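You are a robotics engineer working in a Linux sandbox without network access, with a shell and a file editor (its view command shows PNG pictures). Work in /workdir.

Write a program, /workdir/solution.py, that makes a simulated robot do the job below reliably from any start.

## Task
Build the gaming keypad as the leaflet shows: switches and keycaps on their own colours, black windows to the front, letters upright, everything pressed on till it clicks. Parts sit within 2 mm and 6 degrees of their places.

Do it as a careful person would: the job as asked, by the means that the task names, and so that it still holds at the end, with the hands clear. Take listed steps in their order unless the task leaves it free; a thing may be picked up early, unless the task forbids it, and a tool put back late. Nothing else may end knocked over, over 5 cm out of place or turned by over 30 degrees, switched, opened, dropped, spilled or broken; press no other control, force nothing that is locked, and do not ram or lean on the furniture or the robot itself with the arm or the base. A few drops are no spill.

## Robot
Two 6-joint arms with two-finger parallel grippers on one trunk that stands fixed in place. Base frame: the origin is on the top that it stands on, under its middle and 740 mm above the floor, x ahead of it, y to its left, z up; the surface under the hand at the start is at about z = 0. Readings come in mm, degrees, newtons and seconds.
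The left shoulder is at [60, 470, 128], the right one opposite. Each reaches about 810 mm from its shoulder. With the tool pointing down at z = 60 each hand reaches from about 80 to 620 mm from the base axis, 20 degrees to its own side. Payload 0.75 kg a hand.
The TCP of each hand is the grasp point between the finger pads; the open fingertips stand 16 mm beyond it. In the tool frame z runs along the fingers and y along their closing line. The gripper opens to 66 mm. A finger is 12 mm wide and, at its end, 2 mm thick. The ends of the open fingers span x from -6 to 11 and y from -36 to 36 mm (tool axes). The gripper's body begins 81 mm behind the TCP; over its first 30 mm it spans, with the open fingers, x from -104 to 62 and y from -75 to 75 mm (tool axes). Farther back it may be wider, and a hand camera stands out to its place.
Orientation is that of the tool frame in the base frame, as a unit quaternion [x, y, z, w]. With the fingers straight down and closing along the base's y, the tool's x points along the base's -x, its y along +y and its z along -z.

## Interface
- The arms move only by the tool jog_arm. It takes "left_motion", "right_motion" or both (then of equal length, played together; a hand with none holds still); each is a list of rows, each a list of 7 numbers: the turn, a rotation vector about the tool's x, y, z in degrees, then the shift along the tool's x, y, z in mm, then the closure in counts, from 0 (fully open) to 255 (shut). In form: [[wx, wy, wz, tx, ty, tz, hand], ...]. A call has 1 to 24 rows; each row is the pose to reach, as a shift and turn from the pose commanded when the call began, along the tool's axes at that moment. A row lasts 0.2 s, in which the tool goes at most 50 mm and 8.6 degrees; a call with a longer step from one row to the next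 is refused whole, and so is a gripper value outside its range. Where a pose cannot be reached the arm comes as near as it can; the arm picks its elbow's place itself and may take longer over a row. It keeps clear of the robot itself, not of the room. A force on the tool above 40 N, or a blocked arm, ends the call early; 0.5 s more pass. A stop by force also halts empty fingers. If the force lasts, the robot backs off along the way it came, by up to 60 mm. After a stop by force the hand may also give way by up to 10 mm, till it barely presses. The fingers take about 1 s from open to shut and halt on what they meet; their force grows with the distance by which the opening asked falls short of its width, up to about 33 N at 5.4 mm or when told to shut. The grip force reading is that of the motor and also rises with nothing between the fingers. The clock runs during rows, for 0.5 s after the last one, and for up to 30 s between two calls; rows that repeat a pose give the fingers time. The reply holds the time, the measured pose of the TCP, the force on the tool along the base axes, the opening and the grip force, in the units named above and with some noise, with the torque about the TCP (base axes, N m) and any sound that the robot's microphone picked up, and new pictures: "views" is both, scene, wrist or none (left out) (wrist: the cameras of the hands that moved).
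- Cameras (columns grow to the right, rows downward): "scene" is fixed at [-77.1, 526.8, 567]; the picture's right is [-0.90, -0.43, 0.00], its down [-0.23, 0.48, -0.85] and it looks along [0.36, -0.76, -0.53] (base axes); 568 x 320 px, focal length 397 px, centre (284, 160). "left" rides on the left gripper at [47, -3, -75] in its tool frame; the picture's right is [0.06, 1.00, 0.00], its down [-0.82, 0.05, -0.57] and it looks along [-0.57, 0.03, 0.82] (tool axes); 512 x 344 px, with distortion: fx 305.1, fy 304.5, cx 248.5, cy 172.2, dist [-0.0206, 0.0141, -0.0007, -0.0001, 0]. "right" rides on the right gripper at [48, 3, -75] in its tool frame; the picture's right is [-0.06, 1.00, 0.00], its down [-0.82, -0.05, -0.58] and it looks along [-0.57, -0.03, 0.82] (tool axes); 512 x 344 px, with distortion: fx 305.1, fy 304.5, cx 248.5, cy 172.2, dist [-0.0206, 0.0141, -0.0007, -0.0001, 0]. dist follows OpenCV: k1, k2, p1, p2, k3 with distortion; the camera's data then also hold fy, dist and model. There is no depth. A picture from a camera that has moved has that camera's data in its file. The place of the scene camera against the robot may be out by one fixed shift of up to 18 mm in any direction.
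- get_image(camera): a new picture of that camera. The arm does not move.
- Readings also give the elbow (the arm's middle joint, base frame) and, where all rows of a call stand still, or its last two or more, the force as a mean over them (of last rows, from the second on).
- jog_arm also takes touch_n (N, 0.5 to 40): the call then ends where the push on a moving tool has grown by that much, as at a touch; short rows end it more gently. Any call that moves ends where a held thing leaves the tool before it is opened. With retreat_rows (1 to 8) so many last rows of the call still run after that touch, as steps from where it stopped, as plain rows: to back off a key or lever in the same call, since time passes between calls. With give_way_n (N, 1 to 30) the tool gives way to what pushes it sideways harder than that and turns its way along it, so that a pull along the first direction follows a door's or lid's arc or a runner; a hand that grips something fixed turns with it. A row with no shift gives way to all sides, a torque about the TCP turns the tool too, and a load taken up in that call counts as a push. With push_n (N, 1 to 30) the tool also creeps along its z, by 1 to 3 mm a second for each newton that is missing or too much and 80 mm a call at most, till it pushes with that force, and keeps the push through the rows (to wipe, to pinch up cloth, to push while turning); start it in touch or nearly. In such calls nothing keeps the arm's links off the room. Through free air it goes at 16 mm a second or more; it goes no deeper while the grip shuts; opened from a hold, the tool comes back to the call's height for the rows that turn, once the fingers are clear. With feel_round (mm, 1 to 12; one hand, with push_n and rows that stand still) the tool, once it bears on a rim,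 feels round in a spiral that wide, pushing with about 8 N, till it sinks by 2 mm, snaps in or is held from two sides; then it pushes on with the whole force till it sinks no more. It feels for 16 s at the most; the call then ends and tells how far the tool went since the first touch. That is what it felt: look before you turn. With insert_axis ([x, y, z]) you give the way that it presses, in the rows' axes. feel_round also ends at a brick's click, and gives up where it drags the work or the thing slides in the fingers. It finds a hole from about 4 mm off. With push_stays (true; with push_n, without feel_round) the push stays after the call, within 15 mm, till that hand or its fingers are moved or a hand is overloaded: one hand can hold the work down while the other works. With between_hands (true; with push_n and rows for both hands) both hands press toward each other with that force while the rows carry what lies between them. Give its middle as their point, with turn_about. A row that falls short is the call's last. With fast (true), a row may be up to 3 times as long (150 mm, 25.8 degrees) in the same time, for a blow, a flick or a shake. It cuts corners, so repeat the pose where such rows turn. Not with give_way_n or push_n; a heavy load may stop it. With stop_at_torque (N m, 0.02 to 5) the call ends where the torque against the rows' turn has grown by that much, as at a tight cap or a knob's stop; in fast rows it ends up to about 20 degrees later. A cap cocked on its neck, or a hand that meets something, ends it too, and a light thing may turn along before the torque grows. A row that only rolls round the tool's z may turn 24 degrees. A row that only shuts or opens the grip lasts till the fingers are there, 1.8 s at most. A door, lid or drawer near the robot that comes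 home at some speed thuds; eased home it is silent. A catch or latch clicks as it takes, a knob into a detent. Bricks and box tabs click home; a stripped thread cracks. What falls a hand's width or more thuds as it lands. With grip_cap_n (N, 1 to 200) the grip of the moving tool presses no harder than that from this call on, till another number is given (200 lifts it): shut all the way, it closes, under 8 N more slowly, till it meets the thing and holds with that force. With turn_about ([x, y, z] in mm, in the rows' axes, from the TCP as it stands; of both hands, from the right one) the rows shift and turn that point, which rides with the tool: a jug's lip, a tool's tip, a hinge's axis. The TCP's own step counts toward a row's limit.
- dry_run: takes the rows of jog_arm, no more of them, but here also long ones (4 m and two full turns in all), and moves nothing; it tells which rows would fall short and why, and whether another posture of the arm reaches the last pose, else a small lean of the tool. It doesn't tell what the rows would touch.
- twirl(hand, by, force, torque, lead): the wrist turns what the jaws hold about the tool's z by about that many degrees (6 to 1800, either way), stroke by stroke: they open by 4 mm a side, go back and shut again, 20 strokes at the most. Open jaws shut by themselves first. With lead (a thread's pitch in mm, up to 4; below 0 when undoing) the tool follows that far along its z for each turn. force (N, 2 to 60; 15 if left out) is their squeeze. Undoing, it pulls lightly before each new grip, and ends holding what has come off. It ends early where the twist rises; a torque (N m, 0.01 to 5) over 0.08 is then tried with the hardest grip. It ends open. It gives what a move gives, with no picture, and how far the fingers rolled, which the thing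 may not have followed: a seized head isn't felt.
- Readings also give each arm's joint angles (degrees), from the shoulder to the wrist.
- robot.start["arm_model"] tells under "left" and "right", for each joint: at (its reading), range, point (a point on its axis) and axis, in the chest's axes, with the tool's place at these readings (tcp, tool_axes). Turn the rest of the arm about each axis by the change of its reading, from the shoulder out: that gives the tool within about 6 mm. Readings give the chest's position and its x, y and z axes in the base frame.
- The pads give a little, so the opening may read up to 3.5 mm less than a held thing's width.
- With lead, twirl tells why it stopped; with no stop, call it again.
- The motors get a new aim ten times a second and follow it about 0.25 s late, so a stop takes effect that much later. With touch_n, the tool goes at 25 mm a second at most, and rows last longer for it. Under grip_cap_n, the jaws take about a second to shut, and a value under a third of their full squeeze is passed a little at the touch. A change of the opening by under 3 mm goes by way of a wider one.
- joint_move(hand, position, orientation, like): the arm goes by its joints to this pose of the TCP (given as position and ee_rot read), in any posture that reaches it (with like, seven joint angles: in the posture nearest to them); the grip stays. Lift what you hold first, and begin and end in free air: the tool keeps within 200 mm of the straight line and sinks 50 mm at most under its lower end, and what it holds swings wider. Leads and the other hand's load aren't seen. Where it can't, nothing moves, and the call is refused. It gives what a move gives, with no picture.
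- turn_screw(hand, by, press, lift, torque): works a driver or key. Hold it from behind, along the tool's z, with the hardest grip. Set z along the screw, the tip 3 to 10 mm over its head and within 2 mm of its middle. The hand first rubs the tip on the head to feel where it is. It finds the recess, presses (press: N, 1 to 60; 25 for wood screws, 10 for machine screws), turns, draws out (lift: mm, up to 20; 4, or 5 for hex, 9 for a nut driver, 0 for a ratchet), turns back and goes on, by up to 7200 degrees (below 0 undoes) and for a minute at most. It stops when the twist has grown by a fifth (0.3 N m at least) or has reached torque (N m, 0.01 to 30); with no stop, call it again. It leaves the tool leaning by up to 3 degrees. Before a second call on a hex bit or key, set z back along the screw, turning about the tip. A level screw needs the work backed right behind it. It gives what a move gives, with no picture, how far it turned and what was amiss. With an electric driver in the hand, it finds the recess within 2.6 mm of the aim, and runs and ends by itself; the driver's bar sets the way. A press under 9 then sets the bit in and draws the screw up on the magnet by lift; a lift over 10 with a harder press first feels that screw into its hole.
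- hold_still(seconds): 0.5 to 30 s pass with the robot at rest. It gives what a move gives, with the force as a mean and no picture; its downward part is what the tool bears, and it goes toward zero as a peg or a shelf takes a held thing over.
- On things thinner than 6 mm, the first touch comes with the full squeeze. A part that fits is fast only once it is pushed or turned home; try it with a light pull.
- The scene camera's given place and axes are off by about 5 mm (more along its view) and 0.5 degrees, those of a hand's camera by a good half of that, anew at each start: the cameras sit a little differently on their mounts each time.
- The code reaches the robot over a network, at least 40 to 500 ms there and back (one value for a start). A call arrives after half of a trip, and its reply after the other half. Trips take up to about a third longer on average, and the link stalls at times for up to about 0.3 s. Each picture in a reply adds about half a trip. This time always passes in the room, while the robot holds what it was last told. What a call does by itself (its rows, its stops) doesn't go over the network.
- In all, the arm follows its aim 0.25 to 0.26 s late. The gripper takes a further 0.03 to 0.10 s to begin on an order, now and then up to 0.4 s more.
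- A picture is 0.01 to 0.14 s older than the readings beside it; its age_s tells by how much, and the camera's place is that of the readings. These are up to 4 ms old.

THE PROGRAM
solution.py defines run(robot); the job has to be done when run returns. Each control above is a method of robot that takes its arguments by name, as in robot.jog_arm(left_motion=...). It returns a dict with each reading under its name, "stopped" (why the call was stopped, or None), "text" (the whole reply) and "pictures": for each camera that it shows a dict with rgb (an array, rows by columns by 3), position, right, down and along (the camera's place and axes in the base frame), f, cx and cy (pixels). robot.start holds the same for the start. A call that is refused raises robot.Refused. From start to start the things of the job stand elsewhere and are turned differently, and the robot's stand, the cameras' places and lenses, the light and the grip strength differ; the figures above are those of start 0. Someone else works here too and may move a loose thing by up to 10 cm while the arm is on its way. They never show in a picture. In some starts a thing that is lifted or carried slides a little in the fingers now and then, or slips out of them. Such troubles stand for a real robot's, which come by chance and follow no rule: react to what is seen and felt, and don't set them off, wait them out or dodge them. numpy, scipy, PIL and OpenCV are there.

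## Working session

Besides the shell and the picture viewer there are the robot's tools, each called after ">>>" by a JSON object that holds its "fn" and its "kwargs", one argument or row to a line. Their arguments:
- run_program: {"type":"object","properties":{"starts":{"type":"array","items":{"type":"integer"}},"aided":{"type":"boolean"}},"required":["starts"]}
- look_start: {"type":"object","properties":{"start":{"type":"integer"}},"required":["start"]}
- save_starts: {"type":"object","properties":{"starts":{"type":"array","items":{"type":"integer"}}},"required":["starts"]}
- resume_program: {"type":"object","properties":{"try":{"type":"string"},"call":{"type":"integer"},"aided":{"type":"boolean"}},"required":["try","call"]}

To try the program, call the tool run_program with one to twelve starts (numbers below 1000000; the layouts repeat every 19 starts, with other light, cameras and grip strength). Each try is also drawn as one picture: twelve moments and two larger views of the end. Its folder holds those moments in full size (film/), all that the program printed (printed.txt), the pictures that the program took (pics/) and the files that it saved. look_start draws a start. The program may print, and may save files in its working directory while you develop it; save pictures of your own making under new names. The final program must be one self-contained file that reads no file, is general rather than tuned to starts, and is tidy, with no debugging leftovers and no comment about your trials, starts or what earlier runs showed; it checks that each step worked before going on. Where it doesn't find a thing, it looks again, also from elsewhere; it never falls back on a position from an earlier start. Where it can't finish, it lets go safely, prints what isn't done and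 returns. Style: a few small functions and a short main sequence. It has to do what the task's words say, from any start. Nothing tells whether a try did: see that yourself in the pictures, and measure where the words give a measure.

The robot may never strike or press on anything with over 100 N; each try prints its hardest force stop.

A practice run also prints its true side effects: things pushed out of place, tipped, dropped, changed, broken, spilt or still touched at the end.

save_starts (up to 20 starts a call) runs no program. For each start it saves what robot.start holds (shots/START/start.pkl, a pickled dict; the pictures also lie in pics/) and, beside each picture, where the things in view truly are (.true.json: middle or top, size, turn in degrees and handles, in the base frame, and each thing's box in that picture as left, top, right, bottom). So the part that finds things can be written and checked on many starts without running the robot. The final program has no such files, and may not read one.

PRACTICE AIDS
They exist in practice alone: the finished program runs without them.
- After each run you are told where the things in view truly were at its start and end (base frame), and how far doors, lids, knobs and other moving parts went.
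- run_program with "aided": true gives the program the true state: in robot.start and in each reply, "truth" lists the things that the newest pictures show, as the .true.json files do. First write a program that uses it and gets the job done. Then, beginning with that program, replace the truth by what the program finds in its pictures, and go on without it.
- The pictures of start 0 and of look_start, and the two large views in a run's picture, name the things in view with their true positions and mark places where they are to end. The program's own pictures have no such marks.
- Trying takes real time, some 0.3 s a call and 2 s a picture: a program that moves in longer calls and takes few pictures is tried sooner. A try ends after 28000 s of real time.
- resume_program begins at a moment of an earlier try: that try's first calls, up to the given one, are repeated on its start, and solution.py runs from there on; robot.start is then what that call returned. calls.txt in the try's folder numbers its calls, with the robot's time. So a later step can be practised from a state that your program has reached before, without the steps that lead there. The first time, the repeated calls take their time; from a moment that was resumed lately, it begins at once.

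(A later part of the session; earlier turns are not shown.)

```bash
cd /workdir; cat src/s2*.py src/s3*.py
```

```text
# ---------------------------------------------------------------- the kit

COLOURS = ['red', 'yellow', 'green', 'blue', 'white']
HUES = {'red': 0, 'yellow': 50, 'gold': 43, 'green': 132, 'blue': 222, 'purple': 272}
PAINTS = {'any': (0, 0, 0), 'black': (40, 40, 40), 'white': (215, 215, 220), 'grey': (175, 175, 185), 'dark': (60, 60, 60),
          'red': (190, 42, 40), 'yellow': (225, 190, 35), 'gold': (200, 160, 60), 'green': (42, 150, 65),
          'blue': (42, 88, 200), 'purple': (115, 55, 175)}
TONES = list(PAINTS)
KEY_X = {colour: -50.1 + 19.05 * k for k, colour in enumerate(COLOURS)}
SHAFT_X = 50.0
CASE = np.array([131.2, 46.6])
BOARD = np.array([480.0, 160.0])
LETTERS = {
    'red': [[(-1.4, 4.3), (-3, 3.2), (-3.5, 2), (-3.5, -0.2), (-2.5, -1.8), (-0.8, -2.6), (0.5, -4.2), (2.5, -4.2),
             (2.7, -3.5), (1.4, -3), (1.2, -2.5), (2.2, -1.9), (3.2, -0.6), (3.4, 1.5), (3, 3), (1.9, 4), (0.3, 4.5)],
            [(-1.7, 2.2), (-1.8, 0.1), (-1.3, -0.8), (0, -1.3), (1.4, -0.5), (1.7, 1.5), (1, 2.8), (-0.6, 3.2)]],
    'yellow': [[(-4.4, 3.1), (-2.7, -3.3), (-1.4, -3.3), (0, 1.4), (1.4, -3.3), (2.7, -3.3), (4.4, 3.1), (3.2, 3.1),
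                (2.1, -1.8), (0.7, 3.1), (-0.7, 3.1), (-2.1, -1.8), (-3.2, 3.1)]],
    'green': [[(-3.6, -4.3), (3.5, -4.3), (3.5, -2.8), (-1.7, -2.8), (-1.7, -0.6), (2.8, -0.6), (2.8, 0.85),
               (-1.7, 0.85), (-1.7, 3), (3.2, 3), (3.2, 4.4), (-3.6, 4.4)]],
    'blue': [[(-3.9, 4.3), (-3.9, -4.4), (-2.1, -4.4), (-2.1, -1.2), (0, -1.2), (2, -4.4), (3.9, -4.4), (1.9, -0.8),
              (3.6, 1), (3.2, 3.2), (1.3, 4.3)],
             [(-2.1, 0.4), (0.6, 0.4), (1.7, 1.1), (1.7, 2), (1.1, 2.7), (-2.1, 2.9)]],
    'white': [[(3, 4.1), (-3, 4.1), (-3, -4.1), (-1.5, -4.1), (-1.5, -1), (2.9, -1), (2.9, 0.15), (-1.5, 0.15),
               (-1.5, 3), (3, 3)]],
}


class Kind(NamedTuple):
    """How a kind of part is held and seated. Heights are in the part's own axes."""
    middle: float   # height of the point that is gripped
    tip: float      # height of the fingertips
    seat: float     # height over the plate when it is home
    clear: float    # height over its seat at which it touches nothing


KINDS = {'case': Kind(-5, -8.5, 0, 0), 'switch': Kind(3.5, 2.6, 0, 8), 'cap': Kind(4.6, 1.4, 7.4, 8),
         'frame': Kind(4, 2.6, 0, 20), 'knob': Kind(7.3, 3.8, 8.2, 12)}
ORDER = [f'{colour} {kind}' for kind in ('switch', 'cap') for colour in COLOURS] + ['frame', 'knob']


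def kind_of(name):
    return KINDS[name.split()[-1]]


def seat_of(name):
    """A part's place in the axes of the case."""
    return pose([{**KEY_X, 'frame': 0, 'knob': SHAFT_X}[name.split()[0]], 0, kind_of(name).seat])


def box(width, depth, x=0, y=0, radius=0):
    corners = []
    for k, (sx, sy) in enumerate([(1, 1), (-1, 1), (-1, -1), (1, -1)]):
        for a in np.radians(90 * k + np.array([0, 30, 60, 90] if radius else [0])):
            corners.append([x + sx * (width / 2 - radius) + radius * np.cos(a),
                            y + sy * (depth / 2 - radius) + radius * np.sin(a)])
    return np.array(corners)


def disc(diameter, x=0, sides=12):
    a = np.arange(sides) * 2 * np.pi / sides
    return np.c_[x + diameter / 2 * np.cos(a), diameter / 2 * np.sin(a)]


def at_height(outline, z):
    return np.c_[outline, np.full(len(outline), z)]


def solid(low, z0, high, z1, tone, top=None):
    """The faces of a prism or frustum, the top one last, each as (corners, tone, middle of the solid)."""
    a, b = at_height(low, z0), at_height(high, z1)
    middle = np.r_[low.mean(0), (z0 + z1) / 2]
    sides = [(np.array([a[k - 1], a[k], b[k], b[k - 1]]), tone, middle) for k in range(len(a))]
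    return sides + [(a[::-1], tone, middle), (b, top or tone, middle)]


def block(outline, z0, z1, tone, top=None):
    return solid(outline, z0, outline, z1, tone, top)


def marked(faces, z, marks):
    """Faces with marks (outline, tone) painted on the last solid, at height z."""
    return faces + [(at_height(np.array(outline, float), z), tone, faces[-1][2]) for outline, tone in marks]


def cross(span, bar):
    arm = np.array([[span, -bar], [span, bar], [bar, bar]]) / 2
    return np.vstack([arm @ turn([0, 0, 90 * k])[:2, :2].T for k in range(4)])


def case_faces():
    """The origin lies on top of the plate."""
    faces = marked(block(box(*CASE, radius=5), -16.5, 0, 'dark', 'gold'), 0,
                   [mark for colour, x in KEY_X.items()
                    for mark in ((box(14.4, 14.4, x), 'any'), (box(14, 9, x, -15.55), colour))])
    faces += [(np.insert(box(10.1, 5.2, x, -7.6), 1, -24, axis=1), colour, faces[0][2]) for colour, x in KEY_X.items()]
    return faces + block(disc(9.1, SHAFT_X), 0, 6, 'grey') + block(disc(6, SHAFT_X), 6, 17.2, 'grey')


def switch_faces(colour):
    """The origin lies under the flange, which comes to rest on the plate."""
    housing = marked(solid(box(15.1, 15.1), 1.2, box(12.55, 11.7), 6.9, colour), 6.9,
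                     [(box(7, 5.35), 'grey'), (box(7, 2.05, 0, -4.8), 'black')])
    return (solid(box(12.6, 12.6), -4.7, box(13.5, 13.5), 0, 'white') + block(box(15.1, 15.1), 0, 1.2, 'white')
            + housing + block(cross(3.85, 1.2), 6.9, 10.7, colour))


def cap_faces(colour):
    ink = 'black' if colour in ('yellow', 'white') else 'white'
    faces = marked(solid(box(18, 18), 0, box(15.4, 15.4), 9.2, colour), 10, zip(LETTERS[colour], (ink, colour)))
    return marked(faces, 0, [(cross(3.9, 1)[::-1], 'black')])


def frame_faces():
    outer, window = box(131.7, 47.8, radius=4), box(95.9, 19.3, -12.1)
    ring = np.vstack([outer, outer[:1], window[:1], window[::-1]])
    return marked(block(ring, 0, 7.5, 'purple'), 7.5, [(disc(10.6, SHAFT_X), 'any')])


def knob_faces():
    body = block(disc(19.6, sides=24), 0, 13.8, 'grey')[:-1]
    top = solid(disc(19.6, sides=24), 13.8, disc(18.4, sides=24), 14.6, 'grey', 'white')
    return marked(body + top, 0, [(disc(6)[::-1], 'dark')])


def finger_faces(width, whole):
    """The fingers as a hand's camera sees them: their ends, or (whole) all that they hide."""
    outline = np.array([[8.5, 0.5, 16.8], [-1.15, -0.1, 15.2], [-13.7, 3.26, -20.6], [15.9, 17.3, -20.6]])
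    if whole:
        outline = np.vstack([outline[:2], [[-27.5, 6.96, -60], [-30, 120, -60], [20, 120, -40], [18.1, 22.3, -31.8]]])
    return [(((outline + [0, width / 2, 0]) * [1, side, 1])[::side], 'black', np.zeros(3)) for side in (1, -1)]


class Shape:
    """Flat faces, with points spaced along their edges."""

    def __init__(self, faces, spacing=1.0):
        self.faces, outlines = faces, [face[0] for face in faces]
        self.corners = np.vstack(outlines)
        self.middle = (self.corners.min(0) + self.corners.max(0)) / 2
        ends = np.cumsum([0] + [len(outline) for outline in outlines])
        self.spans = list(map(slice, ends, ends[1:]))
        self.tones = np.array([TONES.index(face[1]) for face in faces])
        self.middles = np.array([face[2] for face in faces])
        self.anchors = np.array([outline[0] for outline in outlines])
        following = np.vstack([np.roll(outline, -1, 0) for outline in outlines])
        self.normals = np.add.reduceat(np.cross(self.corners, following), ends[:-1])
        self.normals /= np.linalg.norm(self.normals, axis=1)[:, None]
        edges = following - self.corners
        lengths = np.linalg.norm(edges, axis=1)
        counts = np.round(lengths / spacing).astype(int)
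        k = np.repeat(np.arange(len(edges)), counts)
        share = np.concatenate([(np.arange(n) + 0.5) / n for n in counts if n])
        self.points = self.corners[k] + edges[k] * share[:, None]
        self.tangents = edges[k] / lengths[k, None]
        self.owners = np.searchsorted(ends[1:], k, side='right')

    def facing(self, eye):
        return ((eye - self.anchors) * self.normals).sum(1) > 0


def keypad_shape(parts):
    """The case with these parts on it."""
    faces = case_faces()
    for name in parts:
        seat = seat_of(name)
        faces += [(carry(seat, corners), tone, carry(seat, middle)) for corners, tone, middle in SHAPES[name].faces]
    return Shape(faces, 1.2)


def hand_shape(width):
    shape = Shape(finger_faces(width, True), 20)
    shape.normals[:], shape.anchors[:] = [0, 0, -1], 0
    return shape


SHAPES = {'case': keypad_shape([]), 'frame': Shape(frame_faces(), 1.5), 'knob': Shape(knob_faces(), 0.7),
          **{colour + ' switch': Shape(switch_faces(colour), 0.7) for colour in COLOURS},
          **{colour + ' cap': Shape(cap_faces(colour), 0.7) for colour in COLOURS}}


# ---------------------------------------------------------------- pictures

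def brightness(rgb):
    return np.maximum(np.maximum(rgb[..., 0], rgb[..., 1]), rgb[..., 2])


def magnitude(rgb):
    return np.sqrt(rgb ** 2 @ np.float32([1, 1, 1]) / 3)


def blurred(image, sigma):
    return cv2.GaussianBlur(image, (0, 0), sigma)


def clearness(slope, kernel):
    """How clearly a slope stands out from the gentlest near it, from 0 to 1."""
    sharp = slope - cv2.erode(slope, kernel)
    return sharp / (sharp + 4)


def likeness(rgb, tone):
    """How much each pixel looks like a tone, from 0 to 1."""
    r, g, b, top = rgb[..., 0], rgb[..., 1], rgb[..., 2], brightness(rgb)
    strength = (top + brightness(-rgb)) / (top + 12)
    if tone in HUES:
        hue = np.degrees(np.arctan2(1.732 * (g - b), 2 * r - g - b))
        like = ramp(np.abs((hue - HUES[tone] + 180) % 360 - 180), 30, 16) * ramp(strength, 0.25, 0.42)
        return np.maximum(like, ramp(np.minimum(r, g), 215, 235)) if tone == 'gold' else like
    if tone == 'black':
        return ramp(top, 130, 70)
    return ramp(strength, 0.55, 0.3)


def grown(mask, margin):
    """A mask made wider by so many pixels, or narrower."""
    kernel = cv2.getStructuringElement(cv2.MORPH_ELLIPSE, (2 * abs(margin) + 1,) * 2)
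    return (cv2.dilate if margin > 0 else cv2.erode)(mask.astype(np.uint8), kernel) > 0


def pixels_of(mask):
    return np.argwhere(mask)[:, ::-1]


def warmth(rgb):
    return (rgb[..., 0] - rgb[..., 2]) / (rgb[..., 0] + rgb[..., 2] + 10)


class Sight(NamedTuple):
    """A pose found in a picture. Its scores go from 0 to 1."""
    pose: np.ndarray
    score: float = 0    # how well its edge points suit
    count: int = 0      # their number
    rim: float = 0      # how well the weakest sides of its outline suit
    look: float = 0     # how well all else suits

    @property
    def trust(self):
        return self.look + 0.4 * self.score

    @property
    def weight(self):
        return (self.score - 0.3) * self.count ** 0.5 if self.count else -np.inf


class View:
    """An undistorted picture, the pose of its camera, and the shapes that stand in front of all else."""

    def __init__(self, picture, eye, cover=(), gains=1):
        self.eye, self.cover, self.known = eye, list(cover), []
        self.focus = np.array([picture['f'], picture.get('fy', picture['f'])])
        self.centre = np.array([picture['cx'], picture['cy']])
        self.size = picture['rgb'].shape[1::-1]
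        K = np.r_[np.c_[np.diag(self.focus), self.centre], [[0, 0, 1]]]
        maps = cv2.initUndistortRectifyMap(K, np.array(picture.get('dist', [0] * 5), float), None, K, self.size,
                                           cv2.CV_32FC1)
        self.rgb = cv2.remap(picture['rgb'].astype(np.float32), *maps, cv2.INTER_CUBIC,
                             borderMode=cv2.BORDER_REPLICATE).clip(0, 255) * np.float32(gains)
        self.open = ~self.mask(self.cover, 4)

    def project(self, points):
        c = (points - self.eye[:3, 3]) @ self.eye[:3, :3]
        return c[..., :2] / np.maximum(c[..., 2:], 5) * self.focus + self.centre

    def on_level(self, pixels, z):
        """Where the rays through these pixels come down to height z."""
        rays = np.insert((np.asarray(pixels) - self.centre) / self.focus, 2, 1, axis=-1) @ self.eye[:3, :3].T
        return self.eye[:3, 3] + rays * (z - self.eye[2, 3]) / np.minimum(rays[..., 2:], -0.05)

    def mask(self, items, margin):
        return grown(self.draw(items)[0][::2, ::2] > 0, margin)

    def shown(self, points):
        """The share of these points that lie in the picture and not behind the fingers."""
        pixels = self.project(points).astype(np.float32)[None]
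        return cv2.remap(self.open.astype(np.uint8), pixels, None, cv2.INTER_NEAREST).mean()

    @cached_property
    def smooth(self):
        return blurred(self.rgb, 0.7)

    @cached_property
    def ground(self):
        """The picture as it would be with only the known things in it. Hidden pixels count for neither side."""
        labels, tones, normals = self.draw(self.known)
        labels = labels[::2, ::2]
        free = self.open & ~grown(labels > 0, 2)
        rgb = np.where(free[..., None], self.smooth.clip(0, 255), np.indices(free.shape).sum(0)[..., None] % 2 * 255)
        reach = int(26 * self.focus[0] / max(self.eye[2, 3], 90))
        ground = cv2.medianBlur(rgb.astype(np.uint8), 2 * reach + 1).astype(np.float32)
        shades = (27 * tones + np.round(normals + 1) @ [9, 3, 1])[labels]
        shown = (labels > 0) & self.open
        for shade in np.unique(shades[shown]):
            where = shown & (shades == shade)
            ground[where] = np.median(self.smooth[where], axis=0)
        return blurred(ground, 1)

    def draw(self, items):
        """Which face shows at each half pixel (later items cover earlier ones), and the faces' tones and normals."""
        labels = np.zeros((self.size[1] * 2, self.size[0] * 2), np.uint16)
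        tones, normals, first = [[0]], [[0, 0, 0]], 1
        for shape, T in items:
            eye = carry(inv(T), self.eye[:3, 3])
            corners = np.round((self.project(carry(T, shape.corners)) * 2 + 0.5) * 16).astype(np.int32)
            order = np.lexsort(-np.abs(shape.middles - eye).round(1).T)
            for k in order[shape.facing(eye)[order]].tolist():
                cv2.fillPoly(labels, [corners[shape.spans[k]]], first + k, shift=4)
            first += len(shape.tones)
            tones.append(shape.tones)
            normals.append(shape.normals @ T[:3, :3].T)
        return labels, np.concatenate(tones), np.vstack(normals)

    def edges(self, shape, T, behind=()):
        """The edge points that should show: each one's place on the shape, pixel, outward normal and two tones."""
        labels, tones, normals = self.draw([*behind, (shape, T), *self.cover])
        first = 1 + sum(len(other.tones) for other, _ in behind)
        last = first + len(shape.tones)
        pixels = self.project(carry(T, shape.points))
        along = self.project(carry(T, shape.points + 0.1 * shape.tangents)) - pixels
        out = along[:, ::-1] * [-1, 1] / (np.linalg.norm(along, axis=1)[:, None] + 1e-9)
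        inside = ((pixels > 3) & (pixels < np.array(self.size) - 4)).all(1)
        probes = pixels[:, None] + out[:, None] * np.array([-1.7, -0.8, 0.8, 1.7])[:, None]
        probes = np.round(probes * 2 + 0.5).astype(int) * inside[:, None, None]
        seen = labels[probes[..., 1], probes[..., 0]].astype(int)
        own, tone, mine = shape.owners + first, tones[seen], (seen >= first) & (seen < last)
        keep = (inside & shape.facing(carry(inv(T), self.eye[:3, 3]))[shape.owners] & mine[:, 1]
                & ((normals[seen[:, 1]] * normals[own]).sum(1) > 0.85) & (tone[:, 1] == tones[own])
                & (tone[:, 0] == tone[:, 1]) & (seen[:, 2:] < last).all(1)
                & ((tone[:, 2] != tone[:, 1]) | ~mine[:, 2]))
        return shape.points[keep], pixels[keep], out[keep], tone[keep, 1], (tone[:, 2] * (tone[:, 2] == tone[:, 3]))[keep]

    def match(self, pixels, out, inner, outer, reach):
        """For each edge point, how far along its normal the picture has an edge of its tones, and how surely."""
        steps = np.arange(-reach - 4, reach + 4.01, 0.5)
        probes = pixels[:, None] + out[:, None] * steps[:, None]
        line = sum(cv2.remap(self.rgb, (probes + out[:, None, ::-1] * [k, -k]).astype(np.float32), None,
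                             cv2.INTER_LINEAR, borderMode=cv2.BORDER_REPLICATE) for k in (-0.8, 0, 0.8)) / 3
        slope = magnitude(line[:, 5:-3] - line[:, 3:-5])
        suit = clearness(slope, np.ones((1, 9)))
        within, without = line[:, 1:-7], line[:, 7:-1]
        for tones, near, others, far in ((inner, within, outer, without), (outer, without, inner, within)):
            for tone in set(tones) - {0}:
                rows, name = tones == tone, TONES[tone]
                suit[rows] *= 0.1 + 0.9 * likeness(near[rows], name)
                if name == 'black':
                    suit[rows] *= 0.05 + 0.95 * ramp((brightness(far[rows]) + 5) / (brightness(near[rows]) + 5), 1.15, 1.8)
                elif name in HUES:
                    suit[rows] *= 1 - 0.6 * likeness(far[rows], name) * (others[rows, None] <= TONES.index('dark'))
        suit[:, 1:-1] *= (slope[:, 1:-1] >= slope[:, :-2]) & (slope[:, 1:-1] > slope[:, 2:])
        i, j = np.arange(len(suit)), (suit * np.exp(-(steps[4:-4] / reach) ** 2))[:, 4:-4].argmax(1) + 4
        left, top, right = slope[i, j - 1], slope[i, j], slope[i, j + 1]
        return steps[j + 4] + np.clip(0.25 * (right - left) / (2 * top - left - right + 1e-6), -0.25, 0.25), suit[i, j]

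    @cached_property
    def ridges(self):
        """For eight directions, how clearly the picture has an edge across each at or next to each pixel."""
        dx, dy = (cv2.Sobel(self.smooth, cv2.CV_32F, k, 1 - k) / 8 for k in (1, 0))
        slopes = np.array([magnitude(dx * np.cos(a) + dy * np.sin(a)) for a in np.float32(np.arange(8) * np.pi / 8)])
        steepest = slopes.max(0) + 1e-3
        clear = clearness(steepest, np.ones((5, 5))) * (steepest / cv2.dilate(steepest, np.ones((3, 3)))) ** 4 * self.open
        return np.array([blurred(cv2.dilate(clear * ramp(slope / steepest, 0.85, 0.96), np.ones((3, 3))), 0.8)
                         for slope in slopes])

    def slide(self, shape, T, reach, behind=()):
        """T shifted across the picture, by up to reach pixels, to where the shape's edges suit best."""
        points, pixels, out, _, _ = self.edges(shape, T, behind)
        if len(points) < 12:
            return Sight(T)
        shifts = np.mgrid[-reach:reach + 1:2, -reach:reach + 1:2].reshape(2, -1)
        shifts = shifts[:, np.hypot(*shifts) <= reach]
        bins = np.round(np.arctan2(out[:, 1], out[:, 0]) * 8 / np.pi).astype(int) % 8
        cells = (bins * self.size[1] + np.round(pixels[:, 1]).astype(int)) * self.size[0] + np.round(pixels[:, 0]).astype(int)
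        scores = self.ridges.take(cells + (shifts[1] * self.size[0] + shifts[0])[:, None], mode='clip').mean(1)
        depth = carry(inv(self.eye) @ T, points)[:, 2].mean()
        return Sight(pose(self.eye[:3, :2] @ (shifts[:, scores.argmax()] / self.focus * depth)) @ T, scores.max(), len(out))

    def fit(self, shape, T, spread, behind=(), prior=None, axes=np.eye(3), reaches=(7, 4, 3, 2)):
        """The pose near T that suits the picture best; spread tells how far it may lie from the prior, along axes."""
        prior, axes = T if prior is None else prior, np.kron(np.eye(2), axes)
        stiffness = axes @ np.diag(1 / np.array(spread, float) ** 2) @ axes.T
        for reach in reaches:
            points, pixels, out, inner, outer = self.edges(shape, T, behind)
            if len(points) < 12:
                return Sight(T)
            shift, suit = self.match(pixels, out, inner, outer, reach)
            goal = (pixels * out).sum(1) + shift
            for _ in range(4):
                places = carry(T, points)
                c = carry(inv(self.eye), places)
                miss = goal - (self.project(places) * out).sum(1)
                g = out * self.focus / c[:, 2:]
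                g = np.c_[g, -(g * c[:, :2]).sum(1) / c[:, 2]] @ self.eye[:3, :3].T
                J = np.c_[g, np.radians(np.cross(places - T[:3, 3], g))]
                weights = suit / (miss ** 2 + (0.3 * reach) ** 2)
                T = moved(T, np.linalg.solve(J.T @ (J * weights[:, None]) + stiffness,
                                             J.T @ (weights * miss) + stiffness @ offset(prior, T)))
        support = ramp(suit, 0.1, 0.5) * np.exp(-(miss / 0.9) ** 2)
        sides = (disc(2, sides=8) @ out.T).clip(0) ** 4 * (outer == 0)
        return Sight(T, support.mean(), len(points), np.sort(sides @ support / (sides.sum(1) + 1e-3))[:3].mean())

    def scale(self, point):
        """Pixels to the millimetre at a point."""
        return self.focus[0] / max(carry(inv(self.eye), point)[2], 60)

    def resemblance(self, shape, T):
        """The share of what stands out round a small thing that a shaded drawing of it explains, and its brightness."""
        middle, shown = carry(T, shape.middle), self.shown(carry(T, shape.points))
        if shown < 0.8:
            return 0, 1
        centre, scale = self.project(middle), self.scale(middle)
        (u0, v0), (u1, v1) = (np.clip(centre + side * 17 * scale, 0, self.size).astype(int) for side in (-1, 1))
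        weights = ramp(np.linalg.norm(np.mgrid[u0:u1, v0:v1].T - centre, axis=-1) / scale, 17, 13) * self.open[v0:v1, u0:u1]
        labels, tones, normals = self.draw([(shape, T)])
        paints = np.array(list(PAINTS.values()))[tones]
        table = np.float32(np.hstack([paints, *(paints * n[:, None] for n in normals.T), np.sign(tones)[:, None]]))
        drawing = cv2.resize(table[labels[2 * v0:2 * v1, 2 * u0:2 * u1]], None, fx=0.5, fy=0.5)
        *shades, cover = np.split(blurred(drawing, 1.1), [3, 6, 9, 12], axis=-1)
        ground, rgb, halo = self.ground[v0:v1, u0:u1], self.smooth[v0:v1, u0:u1], blurred(cover, 3.4 * scale)[..., None]
        layers = blurred(np.dstack([rgb - ground, rgb - (1 - cover) * ground, *shades, (1 - halo) * shades[0],
                                    halo * (1 - cover) * ground]), 0.4 * scale)
        layers = ((layers - 0.7 * blurred(layers, 2.2 * scale)) * weights[..., None]).astype(float)
        odd, seen, *A = (layer.ravel() for layer in np.dsplit(layers, 8))
        rest = seen - np.linalg.solve(np.inner(A, A) + 1e3 * np.eye(6), np.dot(A, seen)) @ A
        return ((1 - rest @ rest / (odd @ odd + 9 * (weights ** 2).sum())) * shown,
                ((rgb + 5) * cover).sum() / ((ground + 5) * cover).sum())

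    def best(self, shape, guesses, reach, spread, behind=(), axes=np.eye(3), tries=4):
        """The best sight of a shape near any of these poses, of which only the most promising are fitted."""
        slid = [(self.slide(shape, T, reach, behind), T) for T in guesses]
        slid.sort(key=lambda pair: -pair[0].score * pair[0].count ** 0.25)
        sights = [self.fit(shape, sight.pose, spread, behind, T, axes, (4, 3, 2)) for sight, T in slid[:tries]]
        return max(sights, key=lambda sight: sight.weight, default=Sight(pose()))
```

```bash
cd /workdir; cat src/s4*.py
```

```text
# ---------------------------------------------------------------- the arms

JOINTS = [0, 1, 3, 4, 5, 6]
LEADS = np.array([[-0.25, -1.5, -0.65, -0.25, -0.25, -0.4],    # aim minus angle of each joint, on its way down
                  [0.25, 0.1, 0.2, 0.25, 0.25, 0.4]])          # and on its way up
STIFFNESS = np.array([3000, 3700, 3700, 1500, 1500, 800])      # N mm per degree
MOUNTS = {'left': pose([47.5, -2.85, -75.1], turn([-28.11, -26.44, 83.62])),
          'right': pose([47.5, 2.85, -75.2], turn([-26.89, -28.51, 90.21]))}
TRUNK = np.vstack([at_height(np.zeros((40, 2)), np.linspace(0, 400, 40)), at_height(disc(60), 25), at_height(disc(36), 62)])
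PLINTH = np.vstack([at_height(disc(196, sides=60), z) for z in (20, 41, 62)])
MAX_REACH = 560
STRAIGHTEST = 20    # the elbow's least bend


class Setback(Exception):
    """A step did not go as planned."""


def fingertips(tool, width):
    return carry(tool, [[x, y * width / 2, 16] for x in (-3, 9) for y in (-1, 1)])


def body_room(tool, points):
    """How far the gripper's body and camera stay clear of these points."""
    x, y, z = carry(inv(tool), points).T
    gaps = np.array([np.abs(x + 21) - 83, np.abs(y) - 75, z + 70])
    return (np.linalg.norm(gaps.clip(0), axis=0) + gaps.max(0).clip(None, 0)).min()


def finger_room(tool, width, points):
    """How far the fingers, open to this width, and the gap between them stay clear of these points."""
    x, y, z = carry(inv(tool), points).T
    back = 17 - z
    return np.max([np.abs(x - 3) - 6 - 0.3 * back, np.abs(y) - width / 2 - 2 - 0.45 * back, -back], axis=0).min()


def among(tool, others):
    """Whether a pose of the tool is much the same as one of these, or on the way down to it."""
    return any((np.abs(offset(inv(other) @ tool, pose())) < [12, 12, 60, 10, 10, 10]).all() for other in others)


class Chain:
    """The kinematics of an arm."""

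    def __init__(self, start, side):
        model, chest = start['arm_model'][side], np.round(start['chest position'])
        self.at, self.range = np.array(model['at'])[JOINTS], np.array(model['range'])[JOINTS]
        self.points, self.axes = np.array(model['point'])[JOINTS] + chest, np.array(model['axis'])[JOINTS]
        self.axes /= np.linalg.norm(self.axes, axis=1)[:, None]
        self.home = pose(model['tcp'] + chest, Rotation.from_matrix(np.array(model['tool_axes']).T).as_matrix())

    def forward(self, q):
        """The tool's pose and its change for a degree of each joint."""
        T, points, axes = np.eye(4), [], []
        for point, axis, angle in zip(self.points, self.axes, q - self.at):
            points.append(carry(T, point))
            axes.append(T[:3, :3] @ axis)
            R = turn(axis * angle)
            T = T @ pose(point - R @ point, R)
        T = T @ self.home
        return T, np.c_[np.radians(np.cross(axes, T[:3, 3] - points)), axes].T

    def inverse(self, T, q):
        for _ in range(40):
            reached, J = self.forward(q)
            miss = offset(T, reached)
            if np.abs(miss).max() < 1e-3:
                break
            step = np.linalg.solve(J.T @ J + 1e-4 * np.eye(6), J.T @ miss)
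            q = q + step * min(1, 20 / np.abs(step).max())
        return q


class Arm:
    """One arm. Its joints are soft and read a little wrong: both are learnt and made up for."""

    def __init__(self, robot, side):
        self.robot, self.side, self.sign = robot, side, 1 if side == 'left' else -1
        self.chain, self.mount, self.gains = Chain(robot.start, side), MOUNTS[side], 1
        self.shoulder, self.limits = self.chain.points[0, :2], (self.chain.range + [4, -4]).T
        self.limits[0, 2] = STRAIGHTEST
        self.body, self.missed, self.barred = np.vstack([TRUNK, PLINTH + [*self.shoulder, 0]]), [], []
        self.error, self.leads = np.zeros(6), LEADS.copy()
        self.closure, self.clicked, self.parked, self.other = 0, False, False, None
        self.load, self.held = None, pose()
        self.read(robot.start)
        self.aim = self.q

    def read(self, reply):
        self.reply, self.width = reply, reply[self.side + '_width']
        T = pose(reply[self.side + '_position'], Rotation.from_quat(reply[self.side + '_ee_rot']).as_matrix())
        self.q = self.chain.inverse(T, np.array(reply[self.side + '_joint angles'])[JOINTS])
        self.listen(reply)

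    def listen(self, reply):
        """A part snaps on, and may pop off again."""
        heard = str(reply.get('heard'))
        self.clicked = (self.clicked or 'snap' in heard) and 'pop' not in heard

    def tool_at(self, q):
        return self.chain.forward(q + self.error)[0]

    @property
    def tool(self):
        return self.tool_at(self.q)

    @property
    def carried(self):
        return self.tool @ self.held

    @property
    def borne(self):
        """The force with which something holds the tool up."""
        return self.reply[self.side + '_wrist_force'][2]

    def distance(self, points):
        return np.linalg.norm(points[..., :2] - self.shoulder, axis=-1)

    def joints_for(self, T):
        x, y = T[:2, 3] - self.shoulder
        bearing = np.degrees(np.arctan2(y, x))
        guess = np.array([-self.sign * bearing, 10, 90, 0, 70, self.sign * (yaw_of(T @ DOWN) - bearing)])
        return wrapped(self.chain.inverse(T, guess) - self.error).clip(*self.limits)

    def reaches(self, T, slack=0):
        """Whether the tool can be at T, clear of the robot, with the elbow bent and no joint near its stop."""
        if (not 170 < self.distance(T[:3, 3]) < MAX_REACH + 30 + slack or body_room(T, self.body) < 24 - slack
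                or among(T, self.barred)):
            return False
        q = self.joints_for(T)
        spare = np.r_[q - self.chain.range[:, 0], self.chain.range[:, 1] - q, q[2] - 24, q[4] - 6].min()
        return bool(np.abs(offset(T, self.tool_at(q))).max() < 0.1 and spare > 7 - slack)

    def lead(self, q, way):
        """How far each joint's aim has to be ahead for its sag and, going up (way 1) or down (-1), its friction."""
        down, up = self.leads - [[0, 0.0036 * (self.distance(self.tool_at(q)[:3, 3]) - 450), 0, 0, 0, 0], [0] * 6]
        return (up + down) / 2 + way * (up - down) / 2

    def play(self, aims, pace=None):
        """Aims the joints at these angles, with as many rows between them as it takes to keep to pace (mm a row)."""
        rows = []
        for last, aim in zip([self.aim, *aims], aims):
            speeds = np.array([self.chain.forward(q)[1] @ (aim - last) for q in np.linspace(last, aim, 5)])
            count = np.linalg.norm(speeds.reshape(5, 2, 3), axis=2).max(0) / [pace or 40, 7.8]
            rows += list(np.linspace(last, aim, int(count.max()) + 2)[1:])
        for first in range(0, len(rows), 24):
            origin, batch = inv(self.chain.forward(self.aim)[0]), rows[first:first + 24]
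            steps = [origin @ self.chain.forward(aim)[0] for aim in batch]
            motion = [[*turn_of(T[:3, :3]).tolist(), *T[:3, 3].tolist(), self.closure] for T in steps]
            try:
                self.read(self.robot.jog_arm(**{self.side + '_motion': motion}))
            except self.robot.Refused as why:
                raise Setback(why)
            self.aim = self.q if self.reply['stopped'] else batch[-1]
            if self.reply['stopped']:
                raise Setback(self.reply['stopped'])
            if self.load and self.width < 4:
                raise Setback('it has slipped out of the fingers')

    def follow(self, stops, pace, learn=0.4):
        """Takes the joints through these angles, and learns from how far they fall short."""
        aims, q, way = [], self.q, np.zeros(6)
        for stop in stops:
            way, q = np.where(np.abs(stop - q) > 0.08, np.sign(stop - q), way), stop
            aims.append(q + self.lead(q, way))
        last = aims[-2] if len(aims) > 1 else self.aim
        share = min(1, 1.2 * pace / (np.linalg.norm(offset(self.tool_at(last), self.tool_at(aims[-1]))) + 1e-6))
        self.play(aims[:-1] + [aims[-1] + (last - aims[-1]) * share * left for left in (0.7, 0.25, 0, 0)], pace)
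        short, goal = q - self.q, self.tool_at(q)
        if 'out of reach' in self.reply['text'] and np.linalg.norm(offset(goal, self.tool)[:3]) > 5:
            self.aim = self.q + self.lead(self.q, 0)
            (self.barred if apart(goal, self.tool) < 60 or among(goal, self.missed) else self.missed).append(goal)
            raise Setback(f'the {self.side} arm cannot get there')
        if learn and np.abs(short).max() > 2.5:
            self.aim = self.q + self.lead(self.q, way)
        elif self.borne < 8:
            self.leads += learn * short.clip(-0.6, 0.6) * [way < 0, way > 0]
            middle, band = self.leads.mean(0), (self.leads[1] - self.leads[0]) / (LEADS[1] - LEADS[0])
            self.leads = middle + (LEADS - LEADS.mean(0)) * band.clip(0.3, 2)

    def go(self, *goals, pace=15, learn=0):
        self.follow([self.joints_for(T) for T in goals], pace, learn)

    def lowest(self, q):
        """How far down the fingers and their load come at these joint angles."""
        tool = self.tool_at(q)
        corners = carry(tool @ self.held, SHAPES[self.load].corners) if self.load else tool[:3, 3]
        return np.vstack([corners, fingertips(tool, self.width)])[:, 2].min()

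    def travel(self, goal, height, pace=40):
        """Takes the tool to a far pose: up till all of it clears this height, wide of the trunk, and down again."""
        ends = [self.tool, goal]
        if apart(*ends) < 25 and np.abs(offset(*ends)[3:]).max() < 20:
            return self.follow([self.joints_for(goal)], min(pace, 20))
        rises = np.array([max(0, height + 22 - T[2, 3]) for T in ends])
        swings = [max(0, 150 - T[0, 3]) * (abs(T[1, 3]) < 170) / self.distance(T[:3, 3]) for T in ends]
        for _ in range(3):
            first, last = (self.joints_for(raised(T, rise)) for T, rise in zip(ends, rises))
            stops = [first, *(q - np.degrees([swing, 0, 0, 0, 0, 0]) for q, swing in zip((first, last), swings)), last]
            rises = rises + max(0, height - min(map(self.lowest, np.vstack(np.linspace(stops[:-1], stops[1:], 9)))))
        stops.append(self.joints_for(goal))
        self.follow([q for q, last in zip(stops, [self.q, *stops]) if np.abs(q - last).max() > 0.01], pace)

    def creep(self, goal, within):
        """Comes down on a pose slowly and from one side, so that friction acts the same way each time."""
        axis = -goal[:3, 2]
        above, aside = (self.joints_for(pose(axis * rise) @ goal) for rise in (12, 22))
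        for attempt in range(4):
            start = [self.joints_for(pose(axis * 12) @ self.tool)] * int(axis @ offset(self.tool, goal)[:3] < 10)
            self.follow([*start, aside + [0.5, 0, 0, 0.7, 0, 1], above, self.joints_for(goal)], 7, 0.75)
            miss = np.abs(carry(inv(goal), self.tool[:3, 3])) / within
            if miss.max() < 1 + 0.25 * attempt or self.borne > 8:
                break

    def touch_down(self, most):
        """Goes on down in small steps till the tool is lightly borne. Returns whether it is."""
        free = self.borne
        for _ in range(most // 2):
            self.play([self.aim + self.joints_for(raised(self.tool, -2)) - self.q] * 2)
            if self.borne > free + 4.5:
                return True
        return False

    def bear(self, force):
        """Pushes along the fingers with this force (N) from where the tool is."""
        T, J = self.chain.forward(self.q + self.error)
        self.play([self.q + self.lead(self.q, 0) + np.degrees(J[:3].T @ T[:3, 2] * force) / STIFFNESS], 3 if force else 8)

    def rise(self, height):
        """Goes straight up till the fingers and their load clear this height."""
        if self.lowest(self.q) < height - 5:
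            self.go(raised(self.tool, height + 5 - self.lowest(self.q)), pace=25)

    def back_off(self, distance):
        self.go(self.tool @ pose([0, 0, -distance]), pace=12)

    def set_opening(self, width):
        self.closure = int(np.clip(255 * (1 - width / 66), 0, 255))

    def grip(self, width):
        self.set_opening(width)
        self.play([self.aim])

    def park(self):
        if not self.parked:
            self.travel(level(230, 330 * self.sign, 200, -40 * self.sign) @ DOWN, 130)
            self.parked = True

    def set_out(self, goal, height):
        """Travels, with open fingers if they are empty, the other arm being out of the way."""
        self.other.park()
        self.parked = False
        if apart(self.tool, goal) > 25:
            self.rise(height)
        self.set_opening(0 if self.load else 66)
        self.travel(goal, height)

    def shoot(self):
        reply = self.robot.get_image(camera=self.side)
        self.listen(reply)
        return reply['pictures'][self.side], self.q, self.width

    def view(self, shot):
        picture, q, width = shot
        tool = self.tool_at(q)
        return View(picture, tool @ self.mount, [(hand_shape(width), tool)], self.gains)

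    def look(self):
        return self.view(self.shoot())
```

```bash
cd /workdir; cat src/s5*.py
```

```text
# ---------------------------------------------------------------- getting one's bearings

def in_area(points):
    return (points[..., 0] > 0) & (points[..., 0] < 450) & (np.abs(points[..., 1]) < 420)


def find_mount(arm, shots):
    """Where the camera sits on the hand, from the open fingers in its pictures."""
    steps = []
    for picture, _, width in shots:
        view, fingers = View(picture, arm.mount), Shape(finger_faces(width, False))
        sight = view.fit(fingers, view.slide(fingers, pose(), 30).pose, [4, 4, 4, 0.3, 0.3, 0.3], prior=pose(),
                         reaches=(12, 8, 5, 3, 2))
        steps.append(offset(sight.pose, pose()))
    return inv(moved(pose(), np.median(steps, axis=0))) @ arm.mount


def white_balance(views):
    """The gains that bring white halfway between the cool table and the warm board."""
    colours = []
    for view in views:
        pixels = pixels_of(view.open)[::7]
        u, v = pixels[in_area(view.on_level(pixels, 0))].T
        colours.append(cv2.blur(view.rgb, (5, 5))[v, u])
    rgb = np.vstack(colours)
    rgb = rgb[(rgb.min(1) > 0.55 * rgb.max(1)) & (rgb.min(1) > 50) & (rgb.max(1) < 245)]
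    warm = warmth(rgb) > np.percentile(warmth(rgb), [10, 90]).mean()
    white = np.median(rgb[warm], axis=0) + np.median(rgb[~warm], axis=0)
    return white.mean() / white


def board_pixels(view):
    """The pixels that show the board, and those on its rim."""
    rgb = blurred(view.rgb, 1.2)
    warm, plain = warmth(rgb), view.open & (rgb.min(-1) > 0.65 * rgb.max(-1)) & (rgb.min(-1) > 55)
    board, table = (grown(grown(plain & (sign * warm > 0.03), -4), 4) for sign in (1, -1))
    rim = (warm > 0) & grown(warm <= 0, 1) & grown(board, 5) & grown(table, 5) & view.open
    return [pixels[in_area(view.on_level(pixels, 6))] for pixels in (pixels_of(board), pixels_of(rim)[::3])]


def over_board(board, points):
    """How far inside the board's rim these points lie."""
    return (BOARD / 2 - np.abs(carry(inv(board), points)[..., :2])).min(-1)


def find_board(shots):
    """The board's pose. Its rim also tells by how much the joints of both arms read wrong."""
    grid, rims = np.zeros((120, 220), bool), []
    for arm in shots:
        for shot in shots[arm]:
            view = arm.view(shot)
            board, rim = board_pixels(view)
            grid[tuple((view.on_level(board, 6)[:, :2] // 4 + [0, 110]).astype(int).T)] = True
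            rims.append((arm, shot[1], view, rim))
    cells = np.argwhere(grown(grown(grown(grid, 2), -8), 6)) * 4.0 + [2, -438]
    if len(cells) < 2000:
        raise Setback('the board is not to be seen')
    along = np.linalg.eigh(np.cov(cells.T))[1][:, 1]

    def misses(x, scale):
        board, gaps = level(x[0], x[1], 0, x[2]), []
        for arm, error in zip(shots, x[3:].reshape(2, 6)):
            arm.error = error
        for arm, q, view, rim in rims:
            view.eye = arm.tool_at(q) @ arm.mount
            gaps.extend(np.maximum(*(over_board(board, view.on_level(rim, z)) for z in (1, 6))))
        return np.r_[np.sign(gaps) * scale * np.sqrt(np.log1p(np.square(gaps) / scale ** 2)),
                     x[3:] * np.tile([4, 4, 4, 2, 2, 2], 2)]

    x = np.r_[np.percentile(cells, [3, 97], axis=0).mean(0), np.degrees(np.arctan2(*along[::-1])) % 180 - 180, [0] * 12]
    for scale in (15, 4, 1.5):
        x = least_squares(misses, x, args=(scale,), max_nfev=15).x
    if np.median(np.abs(misses(x, 1.5))) > 1:
        raise Setback('the rim of the board is unclear')
    return level(x[0], x[1], 0, x[2])


# ---------------------------------------------------------------- finding the parts

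SMALL = [name for name in ORDER if name != 'frame']
GRID = np.insert(np.mgrid[-33:450:1.5, -420:420:1.5].transpose(1, 2, 0), 2, 10, axis=2)
CLEAR = np.all([np.linalg.norm(GRID[..., :2] - middle, axis=-1) > radius
                for middle, radius in (((0, 0), 44), ((-30, 0), 70), ((60, 470), 150), ((60, -470), 150))], axis=0)

LOOSE = (5, 5, 2, 5, 5, 10)
UPRIGHT = [[(0, 0)]]    # groups of ways in which a switch or cap may lie, each way a tilt and a roll
TIPPED = [[(80, 0)], [(97, 0)], [(117, 0)], [(180, 0)]]
ASKEW = [[(25, 0), (50, 0), (30, 45), (60, 45)], [(95, 45), (130, 45), (140, 0), (158, 0)]]
LEANING = [pose(R=turn(tilt)) for tilt in ([25, 0, 0], [-25, 0, 0], [0, 12, 0], [0, -12, 0])]
HOLE = Shape([(at_height(disc(6)[::-1], 0), 'dark', np.zeros(3))], 0.7)
UPENDED = pose([0, 0, 14.6], turn([180, 0, 0]))
FOOT = at_height(np.vstack([disc(d, sides=40) for d in (40, 70, 100)]), 45)
LEAFLET = np.array([[x, 95 + 0.73 * z, z] for x in range(-300, 301, 12) for z in range(0, 270, 12)])  # in the board's axes
RIM = at_height(np.linspace(box(*BOARD), np.roll(box(*BOARD), 1, 0), 120).reshape(-1, 2), 2)
RESTS = at_height(np.mgrid[-66:67:6, 20:69:6].reshape(2, -1).T, 13)


def spots(view):
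    """The pixels at which something small stands out from what lies round it."""
    odd = np.abs((view.smooth + 20) / (view.ground + 20) - 1).max(-1)
    pixels = view.project(GRID).astype(np.float32)
    near = np.linalg.norm(GRID - view.eye[:3, 3], axis=-1) < 1.75 * view.eye[2, 3] + 30
    odd = cv2.remap((ramp(odd, 0.03, 0.2) * view.open).astype(np.float32), pixels, None, cv2.INTER_LINEAR) * near
    peaks = blurred(odd, 4) - blurred(odd, 12)
    return pixels[(peaks == cv2.dilate(peaks, np.ones((9, 9)))) & (peaks > 0.17) & near & CLEAR]


def names_at(view, pixel, radius):
    """The small parts whose colour shows round a pixel."""
    patch = cv2.getRectSubPix(view.rgb, (2 * radius + 1,) * 2, tuple(map(float, pixel)))
    shares = {colour: likeness(patch, colour).mean() for colour in COLOURS}
    shares['white'] = shares['knob'] = (shares['white'] - 0.7) * (np.median(patch) > 65)
    return [name for name in SMALL if shares[name.split()[0]] > 0.06]


def lying_at(view, name, pixel, floor, tilt, yaws, roll=0):
    """The poses of a small part, rolled about its own z and then tilted, whose middle shows at a pixel."""
    T = pose(R=turn([tilt, 0, 0])) @ level(*-SHAPES[name].middle, roll)
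    middle = view.on_level(pixel, floor - carry(T, SHAPES[name].corners)[:, 2].min())
    return [level(*middle, yaw) @ T for yaw in yaws]


def best_spin(view, name, T):
    """The best sight of a switch or cap among its quarter turns. Tipped ones are rare, and white ones not dark."""
    sights = []
    for spin in (0, 90, 180, 270):
        sight = view.fit(SHAPES[name], T @ level(0, 0, 0, spin), (1, 1, 0.5, 2, 2, 3), view.known, reaches=(3, 2))
        look, light = view.resemblance(SHAPES[name], sight.pose)
        doubt = 0.1 * (tilt_of(T) > 50) + 0.6 * ramp(light, 0.85, 0.55) * ('white' in name)
        sights.append(sight._replace(look=look - doubt))
    return max(sights, key=lambda sight: sight.trust)


def find_key(view, name, guesses):
    """The best sight of a switch or cap near any of these poses."""
    reach = 2 * int(6 * view.scale(guesses[0][:3, 3]))
    sight = view.best(SHAPES[name], guesses, reach, LOOSE, view.known, tries=3 + len(guesses) // 24)
    return best_spin(view, name, sight.pose) if sight.score > 0.3 else sight


def find_knob(view, bench, pixel, floor, tipped):
    """The best sight of the knob at a pixel: upright, leaning off a step or on its side. Its outline counts most."""
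    shape, scale = SHAPES['knob'], view.scale(view.on_level(pixel, floor))
    guesses = [(T, 1) for T in lying_at(view, 'knob', pixel, floor, 0, [0])]
    if tipped:
        guesses += [(T, 1) for T in lying_at(view, 'knob', pixel, floor, 90, range(0, 180, 15))]
        guesses += [(T, 6) for T in lying_at(view, 'knob', pixel, floor, 25, range(0, 360, 30))
                    if np.diff(bench.floor(carry(T, [[0, 0, 55], [0, 0, -40]]))) > 0]
    sights = [view.best(shape, [T], 2 * int(8 * scale), (5, 5, 2, tilt, tilt, 8), view.known) for T, tilt in guesses]
    sights = [sight._replace(look=view.resemblance(shape, sight.pose)[0])
              for sight in sorted(sights, key=lambda sight: -sight.score - sight.rim)[:4]]
    last = bench.last.get('knob', pose())
    sight = max(sights, key=lambda sight: sight.score + sight.rim + 0.5 * sight.look
                + 0.1 * (sight.pose[:3, 2] @ last[:3, 2]) ** 8 - 0.04 * ramp(tilt_of(sight.pose), 5, 15))
    look = (0.05 + 0.35 * sight.look + 0.7 * sight.rim + 0.18 * ramp(scale, 1.3, 2.3)) * (sight.look > 0)
    return sight._replace(pose=hole_down(view, sight.pose, last), look=look)


def hole_down(view, T, last):
    """The knob's pose with its z away from the hole. Where neither end shows, it is taken to lie as it last did."""
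    toward = carry(inv(T), view.eye[:3, 3]) - SHAPES['knob'].middle
    if abs(toward[2]) < 0.25 * np.linalg.norm(toward):
        return T if T[:3, 2] @ last[:3, 2] >= 0 else T @ UPENDED
    T = T @ UPENDED if toward[2] > 0 else T
    return T if view.fit(HOLE, T, (0.5,) * 6, reaches=(3, 2)).score > 0.45 else T @ UPENDED


def slabs(view, tone, z):
    """The poses that the case or the frame may have, from patches of its colour at height z."""
    mask = grown(grown((likeness(view.rgb, tone) > 0.5) & view.open, 4), -4)
    count, labels = cv2.connectedComponents(mask.astype(np.uint8))
    poses = []
    for label in np.flatnonzero(np.bincount(labels.ravel()) > 300)[1:]:
        points = view.on_level(pixels_of(labels == label), z)
        middle, size, angle = cv2.minAreaRect(points[:, :2].astype(np.float32))
        for quarter in range(4):
            missing = CASE - (size[::-1] if quarter % 2 else size)
            if in_area(np.array(middle)) and missing.min() > -25 and missing[0] < 95 and missing[1] < 28:
                shifts = [[0] if gap < 12 else [-gap / 2, gap / 2] for gap in missing]
                poses += [level(*middle, z, angle + 90 * quarter) @ pose([x, y, 0]) for x in shifts[0] for y in shifts[1]]
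    return poses


class Bench:
    """What is known of the things on the table."""

    def __init__(self, board):
        self.board, self.site = board, None
        self.built, self.keypad = [], SHAPES['case']
        self.places, self.merits, self.last = {}, {}, {}
        self.glimpses, self.mirages, self.pictures = [], [], 0

    def shape(self, name):
        return self.keypad if name == 'case' else SHAPES[name]

    def add(self, name):
        self.built.append(name)
        self.keypad = keypad_shape(self.built)

    def put(self, name, T, merit=1):
        self.places[name], self.merits[name], self.last[name] = T, merit, T

    def forget(self, name):
        return self.places.pop(name, None)

    def doubt(self, name):
        """Forgets where a thing is, and for a while will be slower to believe that it is there."""
        self.mirages.append((name, self.places.pop(name, self.last[name]), self.pictures))

    def suspicion(self, name, T):
        """How much better a sight has to be: where one has proved wrong, and for pale parts by the grey trunk."""
        by_trunk = name.startswith(('white', 'knob')) and (T[0, 3] < 0 or apart(T, pose()) < 70)
        return 0.2 * by_trunk + sum(0.25 * 0.9 ** (self.pictures - when) for other, place, when in self.mirages
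                                    if name == other and apart(T, place) < 12)

    def borne_out(self, name, T, view):
        """Whether a picture from elsewhere has also hinted at a small part in this pose."""
        return any(name == other and apart(T, place) < 12 and T[:3, 2] @ place[:3, 2] > 0.94
                   and np.linalg.norm(offset(view.eye, eye)[:3]) > 40 for other, place, eye in self.glimpses)

    def was_at(self, name, point):
        return name in SMALL and name in self.last and apart(self.last[name], pose(point)) < 16

    def points(self, *but):
        """Points on all the things but these. A case that is lost from sight may still be where it was."""
        places = {name: self.last[name] for name in self.last if name not in but and name in ('case', *self.places)}
        return np.vstack([np.zeros((1, 3)), *(carry(T, self.shape(name).points) for name, T in places.items())])

    def obstacles(self, *but):
        return np.vstack([self.points(*but), FOOT, carry(self.board, LEAFLET)])

    def travel_height(self):
        return self.points()[:, 2].max() + 20

    def on_slab(self, name, points, margin=0):
        return name in self.places and (np.abs(carry(inv(self.places[name]), points)[..., :2]) < CASE / 2 + margin).all(-1)

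    def floor(self, points, but=None):
        """The height of what lies under these points: the table, the board, the frame or the case."""
        heights = 6.0 * (over_board(self.board, points) > 0)
        for name, top in (('case', 7.5 * ('frame' in self.built)), ('frame', 7.5)):
            if name != but and name in self.places:
                heights = np.where(self.on_slab(name, points), self.places[name][2, 3] + top, heights)
        return heights

    def note(self, name, T, merit):
        """Takes T as a thing's place, unless a better sight stands against it."""
        rivals = [other for other, place in self.places.items()
                  if other == name or name in SMALL and other in SMALL and apart(T, place) < 10]
        if all(self.merits[other] < merit for other in rivals):
            for other in rivals:
                self.forget(other)
            self.put(name, T, merit)

    def see_slab(self, view, name, wanted, wary):
        """Looks for the case or the frame. A frame that is wanted may also lean on something."""
        shape, top = self.shape(name), 7.5 * (name == 'frame' or 'frame' in self.built)
        heights = [20 + top] if name == 'case' else [21, 10, 33, 44]
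        guesses = [raised(T, -top) for z in heights for T in slabs(view, 'purple' if top else 'gold', z)]
        sight = view.best(shape, guesses + [self.last[name]] if name in self.last else guesses, 20, (10, 10, 3, 3, 3, 6))
        if name == wanted == 'frame' and sight.score < 0.6:
            guesses = [T @ lean for T in guesses for lean in LEANING]
            sight = max(sight, view.best(shape, guesses, 20, (10, 10, 8, 8, 5, 6), tries=8), key=lambda one: one.weight)
        on_leaflet = carry(inv(self.board), sight.pose[:3, 3])[1] > LEAFLET[0, 1]
        if sight.count > 100 and sight.score > 0.42 + 0.2 * on_leaflet + wary * self.suspicion(name, sight.pose):
            self.note(name, sight.pose, sight.weight / 10)
        elif not (name in self.places and sight.score > 0.25 and apart(sight.pose, self.places[name]) < 8):
            return []
        return [(shape, sight.pose)]

    def sights(self, view, name, pixel, point, keen):
        """How a small part may lie at a pixel. If keen, it may be tipped over, or askew against the keypad."""
        floor = float(self.floor(point))
        if name == 'knob':
            return [find_knob(view, self, pixel, floor, keen)]
        crowded = any(self.on_slab(slab, point, 22) for slab in ('case', 'frame'))
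        groups = [[T for tilt, roll in group for T in lying_at(view, name, pixel, floor, tilt, range(0, 360, 15), roll)]
                  for group in UPRIGHT + keen * (TIPPED + crowded * ASKEW)]
        if keen and self.was_at(name, point):
            groups.append([self.last[name]])
        return [find_key(view, name, guesses) for guesses in groups]

    def see_small(self, view, pixel, wanted, wary):
        """Finds out what shows at a pixel. Only the wanted part is looked for on the keypad."""
        aloft = any(self.on_slab(name, view.on_level(pixel, 25), 3) for name in ('case', 'frame'))
        point = view.on_level(pixel, 25 if aloft else 10)
        names = [name for name in names_at(view, pixel, int(7 * view.scale(point))) if name not in self.built]
        if not wary and wanted not in names and self.was_at(wanted, point):
            names.append(wanted)
        if not names or aloft and wanted not in names:
            return []
        found = [(sight.trust + 0.17 * (name == wanted and self.borne_out(name, sight.pose, view)), name, sight)
                 for name in names for sight in self.sights(view, name, pixel, point, name == wanted)]
        trust, name, sight = max(found, key=lambda one: one[0])
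        if name == wanted and sight.trust > 0.62:
            self.glimpses.append((name, sight.pose, view.eye))
        if trust < (0.85 + self.suspicion(name, sight.pose) if wary or name != wanted else 0.73):
            return []
        self.note(name, sight.pose, trust + 0.15 * ramp(view.scale(point), 1.1, 2.3))
        return [(SHAPES[name], sight.pose)]

    def observe(self, view, wanted=None, wary=True):
        """Notes where the things in a picture are: all of them, or the wanted one and its neighbours."""
        self.pictures += 1
        self.merits = {name: 0.98 * merit for name, merit in self.merits.items()}
        hand, frame = view.cover, [] if 'frame' in self.built else self.see_slab(view, 'frame', wanted, wary)
        view.cover = frame + hand
        view.known, view.cover = self.see_slab(view, 'case', wanted, wary) + frame, hand
        pixels, seen = list(spots(view)), []
        if wanted in SMALL and wanted in self.last:
            middle = carry(self.last[wanted], [SHAPES[wanted].middle])
            pixels = list(view.project(middle))[:int(view.shown(middle))] + pixels
        for pixel in pixels:
            near = wanted in self.places and carry(self.places[wanted], self.shape(wanted).corners)
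            if near is False or np.linalg.norm(near - view.on_level(pixel, 10), axis=1).min() < 65:
                seen += self.see_small(view, pixel, wanted, wary)
        if seen and wanted in SMALL and wanted not in self.places:
            self.see_beside(view, seen, wanted, wary)

    def see_beside(self, view, seen, wanted, wary):
        """Looks for the wanted part right beside those that were seen, which stood out as one with it."""
        view.known += seen
        del view.ground
        for pixel in spots(view):
            if 11 < min(apart(pose(view.on_level(pixel, 10)), T) for _, T in seen) < 32:
                self.see_small(view, pixel, wanted, wary)
```

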